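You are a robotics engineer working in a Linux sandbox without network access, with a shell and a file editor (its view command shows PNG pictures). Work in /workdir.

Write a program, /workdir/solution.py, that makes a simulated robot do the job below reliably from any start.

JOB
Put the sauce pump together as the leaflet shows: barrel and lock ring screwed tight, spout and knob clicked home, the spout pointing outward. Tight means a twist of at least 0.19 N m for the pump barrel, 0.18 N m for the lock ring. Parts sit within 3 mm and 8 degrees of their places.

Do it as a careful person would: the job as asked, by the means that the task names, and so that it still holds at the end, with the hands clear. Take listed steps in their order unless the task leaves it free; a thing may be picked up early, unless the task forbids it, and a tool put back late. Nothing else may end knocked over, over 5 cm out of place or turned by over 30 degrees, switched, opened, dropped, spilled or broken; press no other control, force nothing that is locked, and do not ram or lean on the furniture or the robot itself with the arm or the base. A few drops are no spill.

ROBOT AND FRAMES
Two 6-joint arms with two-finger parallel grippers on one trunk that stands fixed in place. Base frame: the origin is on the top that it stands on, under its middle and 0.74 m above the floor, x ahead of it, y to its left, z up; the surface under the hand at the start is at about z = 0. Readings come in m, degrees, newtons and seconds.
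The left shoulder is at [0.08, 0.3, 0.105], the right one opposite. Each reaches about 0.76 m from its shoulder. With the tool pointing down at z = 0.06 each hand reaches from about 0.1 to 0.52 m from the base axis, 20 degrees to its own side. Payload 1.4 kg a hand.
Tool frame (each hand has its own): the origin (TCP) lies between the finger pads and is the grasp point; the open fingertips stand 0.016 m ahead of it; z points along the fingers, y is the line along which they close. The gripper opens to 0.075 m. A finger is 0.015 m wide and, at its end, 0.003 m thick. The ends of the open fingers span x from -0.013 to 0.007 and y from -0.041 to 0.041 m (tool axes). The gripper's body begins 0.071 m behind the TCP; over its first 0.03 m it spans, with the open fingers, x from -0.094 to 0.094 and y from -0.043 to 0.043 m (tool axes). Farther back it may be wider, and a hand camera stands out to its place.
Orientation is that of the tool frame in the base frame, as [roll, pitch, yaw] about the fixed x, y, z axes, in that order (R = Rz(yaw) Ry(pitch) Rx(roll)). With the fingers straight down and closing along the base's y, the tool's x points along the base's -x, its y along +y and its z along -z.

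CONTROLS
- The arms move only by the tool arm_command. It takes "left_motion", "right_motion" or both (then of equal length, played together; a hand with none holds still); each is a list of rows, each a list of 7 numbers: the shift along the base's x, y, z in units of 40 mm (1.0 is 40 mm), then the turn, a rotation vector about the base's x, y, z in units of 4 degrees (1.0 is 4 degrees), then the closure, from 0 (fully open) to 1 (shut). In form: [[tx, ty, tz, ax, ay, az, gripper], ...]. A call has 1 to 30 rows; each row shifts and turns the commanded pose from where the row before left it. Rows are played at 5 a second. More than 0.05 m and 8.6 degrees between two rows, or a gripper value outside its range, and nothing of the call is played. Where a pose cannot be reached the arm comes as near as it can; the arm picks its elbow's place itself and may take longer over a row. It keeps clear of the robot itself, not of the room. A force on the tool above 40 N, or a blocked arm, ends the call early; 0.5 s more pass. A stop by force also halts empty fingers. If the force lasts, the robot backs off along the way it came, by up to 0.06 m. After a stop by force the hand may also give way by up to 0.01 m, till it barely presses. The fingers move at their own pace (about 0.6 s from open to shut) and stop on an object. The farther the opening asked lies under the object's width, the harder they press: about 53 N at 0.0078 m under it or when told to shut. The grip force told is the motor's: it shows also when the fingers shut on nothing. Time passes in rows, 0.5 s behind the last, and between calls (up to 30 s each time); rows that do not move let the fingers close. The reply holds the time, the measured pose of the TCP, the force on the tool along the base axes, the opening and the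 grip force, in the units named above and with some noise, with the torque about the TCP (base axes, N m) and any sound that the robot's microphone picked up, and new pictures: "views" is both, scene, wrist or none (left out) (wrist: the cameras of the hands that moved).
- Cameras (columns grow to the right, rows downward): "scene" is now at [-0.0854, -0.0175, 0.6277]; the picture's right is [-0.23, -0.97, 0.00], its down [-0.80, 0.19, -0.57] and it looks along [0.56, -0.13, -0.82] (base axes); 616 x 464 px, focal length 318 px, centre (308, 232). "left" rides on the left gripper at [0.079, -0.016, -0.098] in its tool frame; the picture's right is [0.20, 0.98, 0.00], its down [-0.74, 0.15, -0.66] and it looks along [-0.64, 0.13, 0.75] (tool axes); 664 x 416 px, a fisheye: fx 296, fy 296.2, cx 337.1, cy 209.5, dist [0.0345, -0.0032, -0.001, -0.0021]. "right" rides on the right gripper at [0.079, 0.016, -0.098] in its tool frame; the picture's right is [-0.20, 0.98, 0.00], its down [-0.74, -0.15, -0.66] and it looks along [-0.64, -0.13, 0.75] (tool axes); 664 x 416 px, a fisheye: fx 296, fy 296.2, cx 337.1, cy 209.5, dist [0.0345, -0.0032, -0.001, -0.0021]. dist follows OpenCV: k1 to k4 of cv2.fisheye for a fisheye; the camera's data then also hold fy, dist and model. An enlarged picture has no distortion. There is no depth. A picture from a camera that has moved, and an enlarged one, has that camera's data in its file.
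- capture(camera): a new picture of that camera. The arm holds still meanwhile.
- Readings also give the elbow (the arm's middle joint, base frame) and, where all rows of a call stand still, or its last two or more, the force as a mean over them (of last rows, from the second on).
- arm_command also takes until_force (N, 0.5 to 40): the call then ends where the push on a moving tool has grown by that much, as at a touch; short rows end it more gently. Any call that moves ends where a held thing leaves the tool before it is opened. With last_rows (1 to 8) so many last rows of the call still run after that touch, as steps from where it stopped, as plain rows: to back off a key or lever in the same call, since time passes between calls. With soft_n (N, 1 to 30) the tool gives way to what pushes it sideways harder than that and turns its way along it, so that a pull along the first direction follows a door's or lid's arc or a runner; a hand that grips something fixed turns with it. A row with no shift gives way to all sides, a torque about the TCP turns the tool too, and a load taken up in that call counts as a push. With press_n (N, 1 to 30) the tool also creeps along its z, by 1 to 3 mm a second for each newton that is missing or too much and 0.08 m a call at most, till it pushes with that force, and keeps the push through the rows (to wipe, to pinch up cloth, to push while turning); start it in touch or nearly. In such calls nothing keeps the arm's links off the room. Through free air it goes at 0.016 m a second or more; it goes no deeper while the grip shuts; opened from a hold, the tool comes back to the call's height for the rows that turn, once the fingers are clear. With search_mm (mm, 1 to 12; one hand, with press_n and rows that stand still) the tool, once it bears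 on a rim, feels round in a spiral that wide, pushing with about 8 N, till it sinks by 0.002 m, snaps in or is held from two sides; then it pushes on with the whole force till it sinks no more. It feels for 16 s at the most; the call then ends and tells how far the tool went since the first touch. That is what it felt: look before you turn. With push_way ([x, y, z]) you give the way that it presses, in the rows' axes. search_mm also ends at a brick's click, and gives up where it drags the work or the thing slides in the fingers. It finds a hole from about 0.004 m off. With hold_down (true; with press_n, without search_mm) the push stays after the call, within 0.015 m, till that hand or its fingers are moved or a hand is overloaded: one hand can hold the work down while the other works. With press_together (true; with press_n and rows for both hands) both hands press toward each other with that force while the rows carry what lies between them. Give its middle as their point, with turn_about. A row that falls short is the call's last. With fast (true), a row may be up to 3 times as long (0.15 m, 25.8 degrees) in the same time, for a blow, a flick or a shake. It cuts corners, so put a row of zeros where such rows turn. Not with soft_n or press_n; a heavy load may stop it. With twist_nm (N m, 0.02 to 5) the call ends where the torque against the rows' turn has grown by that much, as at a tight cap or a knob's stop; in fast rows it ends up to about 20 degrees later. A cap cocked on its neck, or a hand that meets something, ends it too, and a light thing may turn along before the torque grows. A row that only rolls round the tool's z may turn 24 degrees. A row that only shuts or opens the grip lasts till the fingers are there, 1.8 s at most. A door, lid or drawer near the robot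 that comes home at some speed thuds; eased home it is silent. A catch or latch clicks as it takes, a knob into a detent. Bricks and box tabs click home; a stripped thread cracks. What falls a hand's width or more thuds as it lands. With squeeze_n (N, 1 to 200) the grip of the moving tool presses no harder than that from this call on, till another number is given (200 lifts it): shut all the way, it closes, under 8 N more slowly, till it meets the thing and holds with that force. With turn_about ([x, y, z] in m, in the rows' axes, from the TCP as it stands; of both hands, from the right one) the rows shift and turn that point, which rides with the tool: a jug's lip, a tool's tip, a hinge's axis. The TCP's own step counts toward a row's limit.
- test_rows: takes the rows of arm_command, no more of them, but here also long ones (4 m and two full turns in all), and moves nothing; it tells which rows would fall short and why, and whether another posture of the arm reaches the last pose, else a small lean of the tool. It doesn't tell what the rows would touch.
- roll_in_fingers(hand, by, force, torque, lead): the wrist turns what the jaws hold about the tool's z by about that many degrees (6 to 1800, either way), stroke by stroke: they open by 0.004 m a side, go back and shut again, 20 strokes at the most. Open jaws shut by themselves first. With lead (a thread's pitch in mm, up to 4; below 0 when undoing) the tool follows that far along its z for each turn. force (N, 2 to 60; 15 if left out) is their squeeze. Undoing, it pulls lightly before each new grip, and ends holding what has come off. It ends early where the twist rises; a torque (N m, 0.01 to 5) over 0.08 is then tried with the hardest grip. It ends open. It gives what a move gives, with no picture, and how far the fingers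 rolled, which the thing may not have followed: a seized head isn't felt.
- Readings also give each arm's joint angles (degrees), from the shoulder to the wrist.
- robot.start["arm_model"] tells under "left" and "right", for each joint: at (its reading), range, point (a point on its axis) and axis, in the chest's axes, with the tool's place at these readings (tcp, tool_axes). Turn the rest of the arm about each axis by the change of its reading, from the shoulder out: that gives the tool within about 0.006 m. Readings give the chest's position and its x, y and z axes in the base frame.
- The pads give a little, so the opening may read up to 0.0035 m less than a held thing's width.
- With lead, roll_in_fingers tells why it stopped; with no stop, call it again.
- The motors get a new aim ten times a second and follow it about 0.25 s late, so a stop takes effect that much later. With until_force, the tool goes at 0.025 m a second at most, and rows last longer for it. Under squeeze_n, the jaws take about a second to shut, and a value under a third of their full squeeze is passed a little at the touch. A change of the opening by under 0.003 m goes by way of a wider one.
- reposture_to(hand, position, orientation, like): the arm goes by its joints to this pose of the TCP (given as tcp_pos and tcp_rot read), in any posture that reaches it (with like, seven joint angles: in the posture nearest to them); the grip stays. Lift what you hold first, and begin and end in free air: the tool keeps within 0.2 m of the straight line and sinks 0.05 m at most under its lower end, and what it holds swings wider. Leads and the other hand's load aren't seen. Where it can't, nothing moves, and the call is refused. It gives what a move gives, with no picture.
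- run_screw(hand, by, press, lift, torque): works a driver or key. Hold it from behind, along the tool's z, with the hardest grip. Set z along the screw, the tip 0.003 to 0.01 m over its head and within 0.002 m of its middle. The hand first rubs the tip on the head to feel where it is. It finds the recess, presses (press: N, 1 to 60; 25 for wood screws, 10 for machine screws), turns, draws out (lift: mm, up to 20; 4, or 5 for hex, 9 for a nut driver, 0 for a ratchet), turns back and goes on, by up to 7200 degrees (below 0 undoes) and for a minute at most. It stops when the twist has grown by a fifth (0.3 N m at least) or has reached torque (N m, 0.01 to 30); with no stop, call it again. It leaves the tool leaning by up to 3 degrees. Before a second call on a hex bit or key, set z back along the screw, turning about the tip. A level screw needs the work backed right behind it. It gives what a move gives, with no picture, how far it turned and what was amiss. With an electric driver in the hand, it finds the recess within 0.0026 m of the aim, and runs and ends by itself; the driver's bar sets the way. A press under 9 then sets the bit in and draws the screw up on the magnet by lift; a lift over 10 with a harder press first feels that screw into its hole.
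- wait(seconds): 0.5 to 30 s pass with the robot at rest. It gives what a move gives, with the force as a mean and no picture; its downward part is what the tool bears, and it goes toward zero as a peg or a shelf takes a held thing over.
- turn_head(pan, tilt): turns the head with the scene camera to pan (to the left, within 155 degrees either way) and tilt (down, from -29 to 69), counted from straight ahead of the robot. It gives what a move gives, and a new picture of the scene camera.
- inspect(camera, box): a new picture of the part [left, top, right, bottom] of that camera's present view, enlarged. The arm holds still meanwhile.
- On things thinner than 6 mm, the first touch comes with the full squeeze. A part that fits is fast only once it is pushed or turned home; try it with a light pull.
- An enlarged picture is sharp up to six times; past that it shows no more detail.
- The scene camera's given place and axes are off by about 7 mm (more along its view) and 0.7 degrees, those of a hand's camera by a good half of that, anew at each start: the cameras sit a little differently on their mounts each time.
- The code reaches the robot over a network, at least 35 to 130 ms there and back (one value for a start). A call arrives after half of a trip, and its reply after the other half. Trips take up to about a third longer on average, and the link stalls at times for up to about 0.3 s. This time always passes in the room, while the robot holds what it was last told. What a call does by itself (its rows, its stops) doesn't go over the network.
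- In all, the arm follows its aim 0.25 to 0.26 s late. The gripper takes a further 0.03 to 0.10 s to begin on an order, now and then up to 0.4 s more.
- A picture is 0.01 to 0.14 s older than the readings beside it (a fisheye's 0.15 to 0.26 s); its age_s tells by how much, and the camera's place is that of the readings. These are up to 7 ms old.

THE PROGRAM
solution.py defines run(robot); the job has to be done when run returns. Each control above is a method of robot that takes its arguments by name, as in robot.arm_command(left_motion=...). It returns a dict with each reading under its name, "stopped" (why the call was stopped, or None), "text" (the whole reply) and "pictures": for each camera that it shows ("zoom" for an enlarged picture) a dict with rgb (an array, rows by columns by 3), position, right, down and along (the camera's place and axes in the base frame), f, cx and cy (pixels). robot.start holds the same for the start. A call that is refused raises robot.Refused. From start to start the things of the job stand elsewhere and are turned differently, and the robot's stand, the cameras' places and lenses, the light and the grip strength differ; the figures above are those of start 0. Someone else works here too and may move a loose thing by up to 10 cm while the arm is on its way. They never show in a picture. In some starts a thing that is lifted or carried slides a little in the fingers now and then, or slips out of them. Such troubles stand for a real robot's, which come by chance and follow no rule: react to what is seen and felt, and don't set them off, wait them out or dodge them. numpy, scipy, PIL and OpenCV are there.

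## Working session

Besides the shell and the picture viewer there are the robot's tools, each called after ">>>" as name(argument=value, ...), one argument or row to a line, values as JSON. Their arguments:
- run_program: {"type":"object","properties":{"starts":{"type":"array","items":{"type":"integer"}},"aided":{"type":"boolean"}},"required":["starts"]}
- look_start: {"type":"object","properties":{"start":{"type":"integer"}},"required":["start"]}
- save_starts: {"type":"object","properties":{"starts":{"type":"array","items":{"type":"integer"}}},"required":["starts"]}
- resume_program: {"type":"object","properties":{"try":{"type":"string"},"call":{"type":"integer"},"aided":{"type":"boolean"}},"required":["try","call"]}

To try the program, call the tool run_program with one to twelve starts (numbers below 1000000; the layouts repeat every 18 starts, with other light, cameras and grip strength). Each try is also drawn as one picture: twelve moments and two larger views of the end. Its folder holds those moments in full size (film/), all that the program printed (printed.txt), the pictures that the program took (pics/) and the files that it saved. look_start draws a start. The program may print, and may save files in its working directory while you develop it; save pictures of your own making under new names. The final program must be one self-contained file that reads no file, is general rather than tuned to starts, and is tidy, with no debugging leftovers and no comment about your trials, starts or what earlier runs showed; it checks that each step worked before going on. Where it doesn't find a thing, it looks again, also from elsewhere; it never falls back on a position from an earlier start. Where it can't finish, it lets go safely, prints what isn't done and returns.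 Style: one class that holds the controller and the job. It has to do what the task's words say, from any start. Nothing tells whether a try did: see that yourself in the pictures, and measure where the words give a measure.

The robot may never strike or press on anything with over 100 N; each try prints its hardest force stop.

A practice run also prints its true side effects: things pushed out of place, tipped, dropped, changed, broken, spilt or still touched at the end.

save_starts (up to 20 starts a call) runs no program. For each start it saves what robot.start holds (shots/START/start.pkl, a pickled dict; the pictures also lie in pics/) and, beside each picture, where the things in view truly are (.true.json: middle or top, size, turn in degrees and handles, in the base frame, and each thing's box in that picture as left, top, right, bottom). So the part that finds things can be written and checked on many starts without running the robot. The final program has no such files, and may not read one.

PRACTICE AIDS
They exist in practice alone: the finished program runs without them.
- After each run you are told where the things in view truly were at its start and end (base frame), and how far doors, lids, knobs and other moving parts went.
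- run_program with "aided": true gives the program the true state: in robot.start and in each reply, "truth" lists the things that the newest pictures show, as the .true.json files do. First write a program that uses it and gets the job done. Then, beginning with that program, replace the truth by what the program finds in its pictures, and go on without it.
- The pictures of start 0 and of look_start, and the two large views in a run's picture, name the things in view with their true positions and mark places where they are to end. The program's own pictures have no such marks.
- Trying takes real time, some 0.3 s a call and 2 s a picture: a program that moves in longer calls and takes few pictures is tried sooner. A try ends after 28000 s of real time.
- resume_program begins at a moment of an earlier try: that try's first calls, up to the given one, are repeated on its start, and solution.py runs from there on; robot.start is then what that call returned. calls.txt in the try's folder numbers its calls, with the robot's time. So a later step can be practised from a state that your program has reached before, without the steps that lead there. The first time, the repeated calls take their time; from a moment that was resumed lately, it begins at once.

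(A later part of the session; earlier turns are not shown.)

```bash
cd /workdir && cat src/40_vision.py
```

```text
# ---------------------------------------------------------------- finding shapes in pictures

LAMP_WAY = np.array([-0.6, 0.0, 0.8])
EDGE_DOUBT = 0.1 * MM


def edge_field(rgb, sigma):
    """For each pixel, the doubled direction of its edge as a vector whose length tends to 1.
    Soft shadows hardly count."""
    level, xx, xy, yy = (blurred(rgb.mean(-1), sigma) + 30) / 130, 0, 0, 0
    for channel in range(3):
        smooth = blurred(rgb[..., channel], sigma)
        gx, gy = (cv2.Sobel(smooth, -1, k, 1 - k, scale=1 / 8) / level for k in (1, 0))
        xx, xy, yy = xx + gx * gx / 3, xy + gx * gy / 3, yy + gy * gy / 3
    slope = np.sqrt(xx + yy) + 1e-6
    crest = np.maximum(slope - 0.9 * blurred(np.minimum(slope, 5 / sigma), 2.5 * sigma), 0) ** 2
    return np.dstack([xx - yy, 2 * xy]) * (crest / (crest + (0.8 / sigma) ** 2) / slope ** 2)[..., None]


def edge_normals(picture, points, tangents):
    pixels = project(picture, points)
    along = unit(project(picture, points + 1e-4 * tangents) - pixels)
    return pixels, np.stack([-along[..., 1], along[..., 0]], -1)


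def agreement(field, pixels, normals):
    """From -1 to 1: how well the picture's edges run across these normals at these pixels."""
    doubled = np.stack([normals[..., 0] ** 2 - normals[..., 1] ** 2, 2 * normals[..., 0] * normals[..., 1]], -1)
    return np.nan_to_num((sample(field, pixels) * doubled).sum(-1))


def pixels_per_metre(picture, point):
    return picture["f"] / norm(point - picture["pose"][:3, 3])


def window(picture, points, margin):
    """The part of a picture that shows these points and a margin round them."""
    pixels, border = project(picture, points), margin * pixels_per_metre(picture, points.mean(0)) + 20
    size = np.array(picture["rgb"].shape[1::-1])
    left, top = np.clip(pixels.min(0) - border, 0, size - 20).astype(int)
    right, bottom = np.clip(pixels.max(0) + border, 20, size).astype(int)
    return dict(picture, rgb=picture["rgb"][top:bottom, left:right], cx=picture["cx"] - left, cy=picture["cy"] - top)


def nearest_edges(picture, points, tangents, reach):
    """Rays to the edges next to outline points, and weights from 0 to 1 for how plain these are."""
    pixels, normals = edge_normals(picture, points, tangents)
    span = max(2.0, reach * pixels_per_metre(picture, points.mean(0)))
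    step = max(0.5, span / 8)
    offsets = np.arange(-10, 11) * step
    strips = sample(blurred(picture["rgb"], max(0.8, step)), pixels[:, None] + offsets[:, None] * normals[:, None])
    slope = norm(strips[:, 2:] - strips[:, :-2]) / (strips[:, 1:-1].mean(-1) + 30) * 40 / min(step, 1)
    slope = np.nan_to_num(slope)
    left, middle, right = slope[:, :-2], slope[:, 1:-1], slope[:, 2:]
    plain = np.where((middle > left) & (middle >= right), middle / (middle + 3), 0)
    best = np.arange(len(points)), np.argmax(plain * np.exp(-(offsets[2:-2] / span) ** 2), 1)
    peak = 0.5 * (left - right)[best] / np.minimum((left - 2 * middle + right)[best], -1e-6)
    found = pixels + (offsets[2:-2][best[1]] + step * np.clip(peak, -0.5, 0.5))[:, None] * normals
    return sight_lines(picture, found), plain[best] ** 2


def seen_outline(picture, shape, T, hidden=None, spacing=0.0025):
    """The outline that the picture should show of a shape, or a list of solids, at T, in the base frame."""
    eye = picture["pose"][:3, 3]
    points, tangents = (outline if isinstance(shape, Shape) else joint_outline)(shape, apply(inverse(T), eye), spacing)
    points, tangents = apply(T, points), tangents @ T[:3, :3].T
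    pixels = project(picture, points)
    keep = ((pixels > 3) & (pixels < np.array(picture["rgb"].shape[1::-1]) - 3)).all(1)
    if hidden is not None:
        keep[keep] = hidden(sight_steps(points[keep], eye, 260)).min(1) > 0.3 * MM
    return points[keep], tangents[keep]


def polish(picture, shape, T, pivot, spread, hidden=None, x=np.zeros(6), reaches=(1.2 * MM, 0.7 * MM, 0.5 * MM)):
    """Moves the shape from T, along and about the axes of pivot, onto the edges nearest to it."""
    def move(x):
        return pivot @ nudge(x) @ inverse(pivot)

    for reach in reaches:
        points, tangents = seen_outline(picture, shape, move(x) @ T, hidden)
        if len(points) < 8:
            break
        rays, weights = nearest_edges(picture, points, tangents, reach)
        depth, back = norm(points - picture["pose"][:3, 3]), inverse(move(x))

        def misses(x):
            M = move(x) @ back
            return off_line(picture["pose"], apply(M, points), tangents @ M[:3, :3].T, rays) * depth

        trust = weights ** 2 * min(0.25, 15 / len(points)) / EDGE_DOUBT ** 2
        slopes = np.stack([(misses(x + 0.01 * step) - misses(x)) / 0.01 for step in np.diag(spread)])
        for _ in range(5):
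            left = misses(x)
            weighted = slopes * trust / (1 + (left / (0.3 * reach)) ** 2)
            x = x - spread * np.linalg.solve(weighted @ slopes.T + np.eye(6), weighted @ left + x / spread)
    return x


def locate(picture, shape, T, pivot, spread, hidden=None):
    """The pose of a shape that stands near T, give or take spread along and about the axes of pivot, and a score
    from -1 to 1 for how well its outline lies on edges there; 0 if it is out of sight."""
    spread = np.maximum(spread, 1e-6)
    points, tangents = seen_outline(picture, shape, T, hidden)
    if len(points) < 12:
        return T, 0.0
    thin = slice(None, None, len(points) // 120 + 1)
    normals, local = edge_normals(picture, points, tangents)[1][thin], apply(inverse(pivot), points)[thin]
    sway = np.r_[np.ones(3), np.full(3, norm(local).mean())] * spread
    picture = window(picture, points, 5 * sway.max() + 5 * MM)
    scale, chance = pixels_per_metre(picture, points.mean(0)), np.random.default_rng(0)
    sigma = max(1.0, 0.2 * MM * scale)
    edges, trials = edge_field(picture["rgb"], sigma), np.zeros((1, 6))
    for blur, jitter in ((1.0 * MM, 1.3), (0.7 * MM, 1.5 * MM / sway), (0.4 * MM, 0.7 * MM / sway), (0.25 * MM, 0.3 * MM / sway)):
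        jitter = jitter if len(trials) == 1 else np.minimum(jitter, 0.4)
        trials = np.vstack([trials, trials[chance.integers(len(trials), size=2000)] + chance.normal(size=(2000, 6)) * jitter])
        moved = np.einsum("kij,nj->kni", rotation(trials[:, 3:] * spread[3:]), local) + (trials[:, :3] * spread[:3])[:, None]
        pixels = project(picture, moved, inverse(pivot) @ picture["pose"])
        score = agreement(blurred(edges, max(0.7, blur * scale)), pixels, normals).mean(1)
        trials = trials[np.argsort(-score * np.exp(-0.01 * (trials ** 2).sum(1)))[:int(80 * blur / MM)]]
    T = pivot @ nudge(polish(picture, shape, T, pivot, spread, hidden, trials[0] * spread)) @ inverse(pivot) @ T
    points, tangents = seen_outline(picture, shape, T, hidden)
    return T, agreement(blurred(edges, sigma / 2), *edge_normals(picture, points, tangents)).mean() if len(points) >= 12 else 0.0


def search_maps(picture, spots):
    """The picture's edges, and where it has each look of the parts, judged against the bench, which most spots show."""
    if "maps" not in picture:
        bench = np.nanmedian(sample(picture["rgb"], project(picture, spots[::7])), 0)
        mm = MM * pixels_per_metre(picture, spots.mean(0))
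        edges, grey = blurred(edge_field(picture["rgb"], 1.0), max(0.7, 0.7 * mm)), picture["rgb"] @ (1 / (3 * bench))
        r, g, b = (blurred(picture["rgb"][..., channel], 0.8) / bench[channel] + 0.05 for channel in range(3))
        masks = {"red": r > 1.7 * np.maximum(g, b), "yellow": (g > 1.9 * b) & (r > g) & (r < 1.7 * g),
                 "green": (g > 1.35 * r) & (g > 1.15 * b), "black": grey < 0.5}
        steel = ~np.any(list(masks.values()), 0)
        masks.update(steel=steel, white=steel & (grey > 0.9 * blurred(grey, 25 * mm)) & (grey > 0.85),
                     wire=blurred(np.abs(grey - blurred(grey, 1.5 * mm)), 3 * mm) > 0.035)
        picture["maps"] = edges, masks
    return picture["maps"]


def colour_probes(shape):
    """Points at which a picture from above shows the shape's colour."""
    b = next(b for b in shape.blocks if not b.half.any())
    return rim(b._replace(radius=b.radius - 2.5 * MM), b.high, 0.01)[0]


def round_core(shape):
    """The part of a shape that looks the same however it is turned."""
    blocks, bores = ([b for b in group if not b.half.any() and b.x == 0] for group in (shape.blocks, shape.bores))
    return shape._replace(blocks=blocks, bores=bores, wire=None)


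def candidates(picture, shape, rest, spots, solids, count):
    """The likeliest poses, with their scores, for a shape whose resting pose is shifted to one of the spots."""
    probes, core, eye = apply(rest, colour_probes(shape)), round_core(shape), picture["pose"][:3, 3]
    edges, masks = search_maps(picture, spots)
    mask = masks[shape.colour].astype(np.float32)
    colour = sum(np.nan_to_num(sample(mask, project(picture, spots + probe))) for probe in probes) / len(probes)
    keep = colour > 0.3
    keep[keep] = floor_distance(solids, spots[keep]) > (0 if has_fallen(rest) else 0.7 * core.blocks[0].radius)
    spots, score = spots[keep], np.minimum(colour[keep] / 0.7, 1)
    cells = np.floor(spots[:, 0] / 0.06) * 100 + np.floor(spots[:, 1] / 0.06)
    for inside in (cells == cell for cell in np.unique(cells)):
        middle = spots[inside].mean(0)
        points, tangents = outline(core, apply(inverse(rest), eye - middle), 0.005)
        points, tangents = apply(rest, points), tangents @ rest[:3, :3].T
        normals = edge_normals(picture, points + middle, tangents)[1]
        score[inside] *= agreement(edges, project(picture, spots[inside, None] + points), normals).mean(1)
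    best = []
    while len(best) < count and score.max(initial=0) > 0.1:
        spot = spots[score.argmax()]
        if (distance_to(solids, sight_steps(spot + probes, eye)).min(1) > 0).mean() > 0.4:
            best.append((shifted(rest, spot), score.max()))
        score[norm(spots - spot) < 0.008] = 0
    return best


def best_turn(picture, shape, T):
    """The pose T, turned about its own z as fits the picture best."""
    picture = window(picture, T[None, :3, 3], extent(shape))
    field = blurred(edge_field(picture["rgb"], 1.0), max(0.7, 1.2 * MM * pixels_per_metre(picture, T[:3, 3])))
    points, tangents = outline(shape, UP, 0.005)
    poses = [T @ standing(0, 0, 0, turn) for turn in np.arange(0, 360, 2) * DEG]
    return max(poses, key=lambda T: agreement(field, *edge_normals(picture, apply(T, points), tangents @ T[:3, :3].T)).mean())


def mosaic(whole, tiles, f=1200.0):
    """Enlarged pictures of one camera joined into one, all as bright as its whole picture."""
    picture = {"pose": whole["pose"], "f": f, "cx": 0.96 * f, "cy": 0.52 * f}
    size = (int(1.92 * f), int(1.06 * f))
    total, weight = np.zeros((*size[::-1], 3), np.float32), np.full((*size[::-1], 1), 1e-6, np.float32)
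    for tile in tiles:
        height, width = tile["rgb"].shape[:2]
        grid = np.array(list(product(range(10, width, 20), range(10, height, 20))), float)
        same = (grid - (tile["cx"], tile["cy"])) * whole["f"] / tile["f"] + (whole["cx"], whole["cy"])
        gain = np.nanmedian((sample(whole["rgb"], same) + 1) / (sample(tile["rgb"], grid) + 1), 0).astype(np.float32)
        k = f / tile["f"]
        onto = np.array([[k, 0, picture["cx"] - 0.5 - k * (tile["cx"] - 0.5)], [0, k, picture["cy"] - 0.5 - k * (tile["cy"] - 0.5)]])
        inner = np.pad(np.ones((height - 2, width - 2), np.uint8), 1)
        fade = cv2.warpAffine(cv2.distanceTransform(inner, cv2.DIST_L1, 3), onto, size)[..., None]
        layer = cv2.warpAffine(tile["rgb"] * gain, onto, size, borderMode=cv2.BORDER_REPLICATE)
        total += np.multiply(layer, fade, out=layer)
        weight += fade
    return dict(picture, rgb=np.divide(total, weight, out=total))


def resting_spread(shape, T, shift, turn):
    """The doubt, along and about the axes of its footing, in the pose of a shape that rests at T. On another part it
    may lean. A spring's turn about its own axis is hard to tell."""
    if has_fallen(T):
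        return np.array([1.5 * shift, 1.5 * shift, 0.3 * MM, DEG if shape.wire is None else 25 * DEG, 0.3 * DEG, turn])
    round_shape = all(b.x == 0 for b in shape.blocks) and (shape.pipe is None or len(shape.pipe) == 1)
    rise, tilt = (1.5 * MM, 3 * DEG) if T[2, 3] > 0.5 * MM and shape.pipe is None else (0, 0)
    return np.array([shift, shift, rise, tilt, tilt, 25 * DEG if shape.wire is not None else 0 if round_shape else turn])


def shaded(eye, points, blockers, radius):
    """Which points on the bench are hidden from the eye by balls of this radius round the blockers."""
    return cKDTree(unit(blockers - eye)).query(unit(points - eye))[0] < radius / norm(blockers - eye).mean()


def find_ball(picture, shape, spots, solids):
    """A ball is known by the glint of the lamps in it, whose size goes with its own."""
    radius, eye, grey = shape.pipe[0, 3], picture["pose"][:3, 3], picture["rgb"].mean(-1)
    window = 2 * int(0.008 * pixels_per_metre(picture, spots.mean(0))) + 1
    around = cv2.medianBlur(np.clip(grey, 1, 255).astype(np.uint8), min(window, 99)).astype(np.float32)
    bench = np.nanmedian(sample(grey, project(picture, spots[::7])))
    hot = ((blurred(grey, 0.7) > 1.45 * around + 10) & (around > 0.45 * bench) & (around < 1.15 * bench)).astype(np.uint8)
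    count, blobs, _, centres = cv2.connectedComponentsWithStats(cv2.dilate(hot, np.ones((3, 3))))
    found, areas = [(None, 0.0)], np.bincount(blobs[hot > 0], minlength=count)
    for area, pixel, peak in zip(areas[1:], centres[1:] + 0.5, maximum(grey / around, blobs, range(1, count))):
        mirror = radius * unit(unit(eye - on_plane(picture, pixel)) + LAMP_WAY)
        glint = on_plane(picture, pixel, radius + mirror[2])
        T = standing(*(glint - mirror)[:2])
        likely = np.exp(-3 * np.log((area + 0.1) / (0.35 * (radius * pixels_per_metre(picture, glint)) ** 2)) ** 2)
        if (peak > 1.9 and likely > 0.3 and norm(spots - T[:3, 3]).min() < 3 * MM and floor_distance(solids, T[None, :3, 3]) > 0.6 * radius
                and distance_to(solids, sight_steps(glint[None], eye)).min() > 1.5 * MM):
            T, score = locate(picture, shape, T, T, resting_spread(shape, T, 0.6 * MM, 0), lambda points: distance_to(solids, points))
            found.append((T, (score + 0.2) * likely))
    return max(found, key=lambda f: f[1])


def find_resting(picture, shape, spots, solids, rests=(np.eye(4),)):
    """The best pose for a shape that rests in one of these poses at one of the spots among solids, and a score up to 1."""
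    if not shape.blocks:
        return find_ball(picture, shape, spots, solids)
    guesses = [guess for rest in rests for guess in candidates(picture, shape, rest, spots, solids, 5 if len(rests) == 1 else 1)]
    found = [(None, 0.0)]
    for T, _ in sorted(guesses, key=lambda guess: -guess[1])[:8]:
        spread = resting_spread(shape, T, 1.5 * MM, 3 * DEG)
        if shape.wire is not None or spread[5] and not has_fallen(T):
            T = best_turn(picture, shape, T)
        found.append(locate(picture, shape, T, footing(T), spread, lambda points: distance_to(solids, points)))
    return max(found, key=lambda f: f[1])


def port_is_covered(picture, T, depth):
    """Whether a ball hides the black port of its seat, which is at T, by depth under the rim of its bore."""
    port = np.vstack([rim(block(radius, 0, 0), 2 * MM, MM)[0] for radius in (0.5, 1.5, 2.5)])
    inner, outer = (np.nanmedian(sample(picture["rgb"], project(picture, apply(T, points))))
                    for points in (port, rim(block(12, 0, 0), depth, 2 * MM)[0]))
    return inner > 0.38 * outer


def coils_show(picture, T, hidden):
    """Whether the coils of a spring at T show against the smooth wall of the barrel."""
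    eye = apply(inverse(T), picture["pose"][:3, 3])
    points, tangents = (np.vstack(column) for column in zip(*(rim(block(13, 0, 0), z * MM, 2 * MM) for z in range(18, 35))))
    behind = points + (points - eye) * (points[:, 2:] - 8 * MM) / (eye[2] - points[:, 2:])
    points, tangents = apply(T, points), tangents @ T[:3, :3].T
    seen = (norm(behind[:, :2]) > SHAPES["barrel"].bores[0].radius) & (hidden(sight_steps(points, apply(T, eye))).min(1) > MM)
    edges = blurred(edge_field(picture["rgb"], 1.5), 1)
    return seen.any() and agreement(edges, *edge_normals(picture, points[seen], tangents[seen])).mean() > 0.3


def leaflet_walls(picture, frame):
    """Points on the leaflets, which stand behind the tape frame and lean back."""
    xs, ys = frame[0] + frame[3] / 2 + np.arange(0.008, 0.2, 0.002), np.arange(-0.9, 0.9, 0.015)
    bench = np.median(sample(picture["rgb"], project(picture, tape_line(frame * (1, 1, 1, 0.7, 0.7))[0])), 0)
    light = np.nan_to_num(sample(picture["rgb"], project(picture, np.array([[(x, y, 0) for x in xs] for y in ys]))) / bench).min(-1)
    rise = light[:, 6:50] - light[:, :44]
    paper = median_filter((rise.max(1) > 0.2) & (np.percentile(light[:, 50:], 70, axis=1) > 1.1), 7)
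    edge, points = xs[3 + np.argmax(rise > 0.5 * rise.max(1, keepdims=True), 1)], []
    sheets, count = label(paper | binary_closing(paper, np.ones(8)))
    for sheet in (sheets == k + 1 for k in range(count)):
        on = sheet & paper
        slope = np.clip(siegelslopes(edge[on], ys[on])[0], -0.06, 0.06) if on.sum() > 3 else 0.0
        front = np.percentile(edge[on] - slope * ys[on], 30)
        points += [(front + slope * y + 0.5 * z, y, z) for y in ys[sheet] for z in np.arange(0, 0.28, 0.015)]
    return np.reshape(points, (-1, 3))


def bench_spots(frame, walls):
    """Places where a part may stand: before the leaflets, and not in the next kit's frame on the right."""
    xs, ys = np.arange(-0.05, frame[0] + 0.25, 0.002), np.arange(-0.6, 0.6, 0.002)
    feet = walls[walls[:, 2] == 0]
    ends = [feet[np.abs(feet[:, 1] - y) < 0.01, 0].min(initial=1.0) - 0.008 for y in ys]
    spots = np.array([(x, y, 0.0) for y, end in zip(ys, ends) for x in xs[xs < end]])
    next_frame = (spots[:, 1] < frame[1] - 0.38) & (spots[:, 0] > frame[0] - 0.125)
    return spots[~next_frame & (floor_distance(FIXTURES, spots) > 0)]


def next_kit(frame):
    """Points over the parts of the next kit, which are all low."""
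    return np.array(list(product(frame[0] + np.arange(-0.13, 0.15, 0.02), frame[1] - np.arange(0.39, 0.8, 0.02), (0.02, 0.05))))
```

```bash
cd /workdir && cat src/50_planning.py
```

```text
# ---------------------------------------------------------------- planning

Arm = namedtuple("Arm", "hand errors mount")
SAFE_LEVEL = 0.13
SURFACES = {name: surface(shape) for name, shape in SHAPES.items()}
FIXTURE_POINTS = np.vstack([apply(T, surface(shape, 0.015)) for shape, T in FIXTURES])
HAND_CORNERS = MM * np.array([(x, y, z) for y in (-50, 50) for x, z in ((-94, -58), (8, -58))]
                             + [(x, 0, z) for x, z in ((84, -76), (104, -84), (112, -104), (-92, -58), (-33, -17))])


def tool_pose(arm, q):
    """Where the fingers truly are at these joint readings."""
    return camera_pose(arm.hand, arm.errors, q, gravity_load(arm.hand, q)) @ inverse(arm.mount)


def joints_for(arm, T):
    """The joint readings at which the fingers truly are at T."""
    drawn = inverse(nudge(arm.errors[:6])) @ T @ arm.mount @ inverse(nominal_mount(arm.hand) @ nudge(arm.errors[18:]))
    q = joint_angles(arm.hand, drawn) - arm.errors[6:12]
    return q - arm.errors[12:18] * gravity_load(arm.hand, q)


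def joint_limits(arm):
    """The readings between which the joints are in range, both as read and as they truly stand."""
    offsets = [arm.errors[6:12], np.zeros(6)] if arm.errors.any() else np.array([[-6], [6]]) * DEG
    return JOINT_LOW - np.min(offsets, 0), JOINT_HIGH - np.max(offsets, 0)


def joint_room(arm, q):
    low, high = joint_limits(arm)
    return np.minimum(q - low, high - q).min()


def between(A, B, share):
    """The pose at this share of the straight way from A to B."""
    turn = rotation(share * rotation_vector(B[:3, :3] @ A[:3, :3].T))
    return pose(turn @ A[:3, :3], A[:3, 3] + share * (B - A)[:3, 3])


def gap(A, B):
    """The distance and the angle between two poses."""
    return norm((B - A)[:3, 3]), norm(rotation_vector(B[:3, :3] @ A[:3, :3].T))


def straight(A, B, step, turn_step):
    """Poses on the straight way from A to B, no farther apart than these steps; B is the last."""
    count = int(max(np.array(gap(A, B)) / (step, turn_step))) + 1
    return [between(A, B, (k + 1) / count) for k in range(count)]


def hand_clearance(hand, T, opening, obstacles, load=None):
    """How far the fingers, the gripper's body and the load keep from obstacle points; 0.03 if farther."""
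    local = apply(inverse(T), obstacles)
    near = local[(np.abs(local - (0.008, 0, -0.09)) < (0.135, 0.11, 0.135)).all(1)]
    gaps = [finger_distance(near, opening), body_distance(hand, near) - 3 * MM, apply(T, HAND_CORNERS)[:, 2] - 3 * MM]
    if load is not None:
        shape, local = SHAPES[load.name], apply(inverse(load.place), local)
        gaps.append(distance(shape._replace(bores=()), local[norm(local) < extent(shape) + 0.03]))
    return np.concatenate(gaps).min(initial=0.03)


def arm_clearance(hand, q, obstacles):
    """How far the forearm and the wrist keep from obstacle points, and the hand from the upper arm."""
    frames = link_frames(hand, q)
    lift, elbow, pitch, wrist = (F[:3, 3] for F in frames[1:5])
    high = obstacles[obstacles[:, 2] > min(pitch[2], wrist[2]) - 0.13]
    rods = ((elbow, pitch, 0.04), (pitch, wrist, 0.036), (wrist, apply(frames[4], (-0.065, 0, 0)), 0.033))
    own = rod_distance(apply(frames[-1], HAND_CORNERS), lift, elbow, 0.045)
    return np.concatenate([rod_distance(high, *rod) for rod in rods] + [own]).min(initial=0.03)


def travel_clearance(arm, q, opening, obstacles, load):
    """The least gap at these joint readings, the bench included."""
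    T = tool_pose(arm, q)
    lowest = apply(T, [(x, y * (opening / 2 + 0.003), FINGER_TIP) for x in (-0.007, 0.007) for y in (-1, 1)])[:, 2].min()
    if load is not None:
        lowest = min(lowest, apply(T @ load.place, SURFACES[load.name])[:, 2].min())
    return min(lowest, hand_clearance(arm.hand, T, opening, obstacles, load), arm_clearance(arm.hand, q, obstacles))


def joint_steps(hand, knots, step):
    """Joint angles along the knots, so close that no part of the hand goes much farther than step."""
    path = []
    for a, b in zip(knots, knots[1:]):
        shift, turn = gap(link_frames(hand, a)[-1], link_frames(hand, b)[-1])
        count = int(max(shift, 0.22 * turn, 0.2 * np.abs(b - a).max(), 0.35 * abs(b[0] - a[0])) / step) + 1
        path += list(a + (b - a) * np.arange(1, count + 1)[:, None] / count)
    return path


def free_way(arm, start, goal, opening, obstacles, load):
    """Knots of a way in joint space that keeps clear of the obstacles, or None. An empty hand goes above all
    loose parts if it can, since they may be moved; a load goes low, since it may fall."""
    def clearance(q):
        return travel_clearance(arm, q, opening, obstacles, load)

    def clear(a, b):
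        steps = joint_steps(arm.hand, [a, b], 0.01)
        for q in steps[len(steps) // 2::4] + steps:
            places = link_frames(arm.hand, q)[-1][:3, 3]
            if clearance(q) < min([0.016] + [room - MM + 0.1 * norm(places - end) for end, room in ends]):
                return False
        return True

    def raised(q, height):
        return np.clip(joints_for(arm, shifted(tool_pose(arm, q), UP * height)), *joint_limits(arm))

    ends = [(link_frames(arm.hand, q)[-1][:3, 3], clearance(q)) for q in (start, goal)]
    heights = [tool_pose(arm, q)[2, 3] for q in (start, goal)]
    levels = sorted(min(heights) + np.arange(0, 0.35, 0.025), key=lambda level: load is None and level < SAFE_LEVEL)
    ways = [[start, *(raised(q, level - z) for q, z in zip((start, goal), heights) if z < level), goal] for level in levels]
    chance = np.random.default_rng(0)
    for _ in range(150):
        sway = chance.normal(size=6) * (20, 20, 12, 8, 5, 20) * DEG
        vias = [raised(q, chance.uniform(0, 0.15)) + sway * chance.uniform() for q in (start, goal)]
        ways.append([start, *np.clip(vias, *joint_limits(arm)), goal])
    return next((way for way in ways if all(clear(a, b) for a, b in zip(way, way[1:]))), None)


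# Where the fingers take a part: between two heights, across a width (mm), with a force (N), turned against it by one
# of some angles, and at one of some x on its own axes, of which the first is the best.
Grip = namedtuple("Grip", "low high width force turns xs", defaults=((0,), (0,)))
GRIPS = {"foot": Grip(2.5, 16, 56, 45, (0, 180), (26, 2, 50)), "large ball": Grip(2.5, 16.5, 19, 15), "small ball": Grip(2, 11, 13, 15),
         "barrel": Grip(72, 99, 37, 45), "spring": Grip(18, 35, 28, 25), "plunger": Grip(68, 97, 12, 25),
         "gasket": Grip(2, 7, 52, 15), "lid": Grip(5, 13, 50, 35, range(0, 360, 15)), "spout": Grip(86, 110, 18, 45, (0, 180)),
         "ring": Grip(3, 18, 49, 35), "collar": Grip(2, 9, 24, 15), "second collar": Grip(2, 9, 24, 15), "knob": Grip(4, 20, 34, 35)}
# How far a part leans when it has fallen over (degrees), and at which heights on its axis the fingers then take it (mm).
Fall = namedtuple("Fall", "lean holds")
FALLS = {"barrel": Fall(85.4, (86, 45)), "spring": Fall(90, (26, 18)), "plunger": Fall(96, (68, 35, 80)),
         "spout": Fall(90, (72, 60, 90, 30)), "ring": Fall(90, (10, 10)), "collar": Fall(90, (5, 5)),
         "second collar": Fall(90, (5, 5)), "knob": Fall(90, (9, 9))}
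PITCH, SCREW_SPARE = 0.002, 0.014
# Where a part goes, in the order of the leaflet and in the foot's frame: at x, with its underside at these heights
# (mm). It comes sideways at a height that clears the pump, has to be in line at its entry, is let go at another height
# and ends at its home. It is pushed on with a force (N), or drops the last of the way if that is 0.
Seat = namedtuple("Seat", "x clear entry let_go home force")
SEATS = {"large ball": Seat(0, 30, 30, 29.5, 12, 0), "small ball": Seat(58, 45, 45, 44.5, 18, 0),
         "barrel": Seat(0, 30, 30, 24, 18, 7), "spring": Seat(0, 118, 118, 103, 30, 0), "plunger": Seat(0, 118, 118, 66, 66, 6),
         "gasket": Seat(0, 165, 118, 86, 86, 6), "lid": Seat(0, 165, 118, 94, 94, 6), "spout": Seat(58, 97, 97, 32, 32, 8),
         "ring": Seat(0, 165, 150, 114, 108, 6), "collar": Seat(0, 165, 165, 130, 127, 0),
         "second collar": Seat(0, 165, 165, 140, 137, 0), "knob": Seat(0, 165, 165, 155, 155, 8)}
INNER_PARTS, SCREWED_PARTS, SNAPPED_PARTS = ("large ball", "small ball", "spring"), ("barrel", "ring"), ("spout", "knob")
# How far a fitted part may sit off its place, along and about its own axes.
PLAY = {"plunger": (0.2 * MM, 0.2 * MM, 0.2 * MM, DEG, DEG, 0), "lid": (0.3 * MM, 0.3 * MM, 0.2 * MM, 0.2 * DEG, 0.2 * DEG, 2 * DEG),
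        "spout": (0.2 * MM, 0.2 * MM, 0.2 * MM, 0.3 * DEG, 0.3 * DEG, 2 * DEG)}
SPOUT_IN_STAND = pose(rot_y(2 * DEG), (-MM, 0, 4 * MM))       # it sags toward its hook
TILTS = (0, 10, 15, 20, 30, 40, -10, -20, -30)
Way = namedtuple("Way", "hand turn tilt hold")
Approach = namedtuple("Approach", "merit place tool opening lift")
Load = namedtuple("Load", "name place source")      # a held part, its pose in the tool frame, the approach that took it


def is_round(name):
    return len(GRIPS[name].turns) == 1


def top(name):
    return SURFACES[name][:, 2].max()


def bottom(name, T):
    return apply(T, SURFACES[name])[:, 2].min()


def spot_under(name, T):
    return apply(T, UP * top(name) / 2) * (1, 1, 0)


def fallen_poses(name):
    """The poses in which a part may lie on the bench with its middle over the origin."""
    rests = [pose(rot_y(FALLS[name].lean * DEG) @ rot_z(roll * DEG)) for roll in ((0,) if is_round(name) else (-87, 87))]
    rests = [shifted(T, (-top(name) / 2, 0, -bottom(name, T))) for T in rests]
    return [standing(0, 0, 0, yaw * DEG) @ T for T in rests for yaw in range(0, 360, 5)]


def pinch(R, point, low):
    """The tool's pose with these axes at which the fingers lie on a point and reach down to the height low."""
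    height = low - min(R[2] @ (x, 0, FINGER_TIP) for x in (-0.005, 0.005))
    along = (point[2] - height + R[2, 0] * MM) / R[2, 2]
    return pose(R, point - R @ (-MM, 0, along))


def grasp(name, turn, tilt, hold=0):
    """The tool's pose in the frame of a standing part that it holds with the jaws level."""
    grip = GRIPS[name]
    middle = (grip.low + min(grip.high, grip.low + 20)) / 2
    return pinch(tool_axes(turn * DEG, tilt * DEG), np.array([grip.xs[hold], 0, middle]) * MM, grip.low * MM)


def grasps(name, T):
    """The tool's poses in the frame of a part that rests at T, by turn, tilt and hold. A fallen part can be stood up
    from hold 0, where the fingers lean toward its base and so still come from above when it stands."""
    if not has_fallen(T):
        return {key: grasp(name, *key) for key in product(GRIPS[name].turns, TILTS, range(len(GRIPS[name].xs)))}
    steep = [(180, 40, 0), (180, 32, 0), (180, 24, 0), (0, -32, 0), (0, -24, 0)]
    points, holds = apply(T, UP * MM * np.array(FALLS[name].holds)[:, None]), {}
    for turn, tilt, hold in steep + list(product((0, 180), (0, 15, 30, 40, -15, -30), range(1, len(points)))):
        R = tool_axes(heading(footing(T)) + turn * DEG, tilt * DEG)
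        holds[turn, tilt if hold else 90 - abs(tilt), hold] = inverse(T) @ pinch(R, points[hold], max(points[hold, 2] - 0.01, 2.5 * MM))
    return holds


def off_bench(T):
    """The tool pose T, raised as far as the gripper's body needs to keep off the bench."""
    return shifted(T, UP * max(6 * MM - apply(T, HAND_CORNERS)[:, 2].min(), 0))


def turned_copies(name, T):
    """The poses that are as good as T for this part."""
    return [T @ standing(0, 0, 0, yaw * DEG) for yaw in (range(0, 360, 15) if is_round(name) and not has_fallen(T) else (0,))]


def posture_merit(arm, T, lift):
    """How easy it is for the arm to come straight down onto T; None if it cannot."""
    low, high = joints_for(arm, T), joints_for(arm, shifted(T, UP * lift))
    room = min(joint_room(arm, low), joint_room(arm, high))
    return None if room < 1.5 * DEG else min(room / (12 * DEG), 1) - 0.4 * abs(low[4]) - 0.25 * abs(low[5])


def best_approach(arm, name, places, held, lift, obstacles, spares=(0.016, 0.008)):
    """Of the part's places, the one where the arm can best open and shut its fingers on it, and rise by lift."""
    width, best = GRIPS[name].width * MM, None
    near = obstacles[norm(obstacles[:, :2] - places[0][:2, 3]) < 0.3]
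    merits = [(posture_merit(arm, place @ held, lift), k) for k, place in enumerate(places)]
    for merit, k in sorted((entry for entry in merits if entry[0] is not None), reverse=True):
        if best is not None and merit + 2 < best.merit:
            break
        T = places[k] @ held
        if arm_clearance(arm.hand, joints_for(arm, T), obstacles) < 0.012:
            continue
        for spare in spares:
            room = min(hand_clearance(arm.hand, shifted(T, UP * z), opening, near)
                       for z, opening in ((0, width), (0, width + spare), (lift / 2, width + spare), (lift, width + spare)))
            total = merit + 1.5 * min(room / 0.012, 1) + 0.5 * spare / spares[0]
            if room > 2 * MM and (best is None or total > best.merit):
                best = Approach(total, places[k], T, width + spare, lift)
            if room > 0.012:
                break
    return best


def best_way(takes, puts):
    """The way of holding a part that suits both sets of approaches best, or None."""
    return max((way for way in takes if way in puts), default=None,
               key=lambda way: takes[way].merit + puts[way].merit - abs(way.tilt) / 20 - 2 * bool(way.hold))


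def pick_lift(name):
    """How far the fingers rise from their grip to be clear of the part."""
    return top(name) - GRIPS[name].low * MM + 0.015


def seat_lift(name):
    return max((SEATS[name].clear - SEATS[name].let_go + 10) * MM, pick_lift(name))


def in_line(name, height):
    """The pose, in the foot's frame, of a part in line with its seat at this height in mm."""
    return standing(SEATS[name].x * MM, 0, height * MM)


def built_before(name):
    """Points on the pump, in the foot's frame, as it stands when this part's turn has come."""
    earlier = list(SEATS)[:list(SEATS).index(name)]
    return np.vstack([SURFACES["foot"]] + [apply(in_line(part, SEATS[part].home), SURFACES[part]) for part in earlier])


TOWERS = {name: cKDTree(points[points[:, 2] > 0.05, :2]) for name in SEATS for points in [built_before(name)]}
SITES = [standing(x, y, 0, yaw * DEG) for x, y, yaw
         in product(np.arange(0.16, 0.29, 0.02), np.arange(-0.06, 0.07, 0.02), (-110, -90, -70, 70, 90, 110))]


def hinders(name, T, site):
    """Whether a loose part is too near to this site for the work there, or to be taken when its turn has come."""
    local = inverse(site) @ T
    room = floor_distance([(SHAPES["foot"], np.eye(4))], apply(local, SURFACES[name][::3]) * (1, 1, 0)).min()
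    return room < (0.06 if top(name) > 0.05 else 0.02) or (name in TOWERS and TOWERS[name].query(local[:2, 3])[0] < 0.065)


def awkwardness(site):
    """0 for the site at which both arms work best, and about 1 at the edge of those that will do."""
    return max(abs(site[0, 3] - 0.22) / 0.06, abs(site[1, 3]) / 0.06, abs(abs(heading(site)) - 90 * DEG) / (20 * DEG))
```

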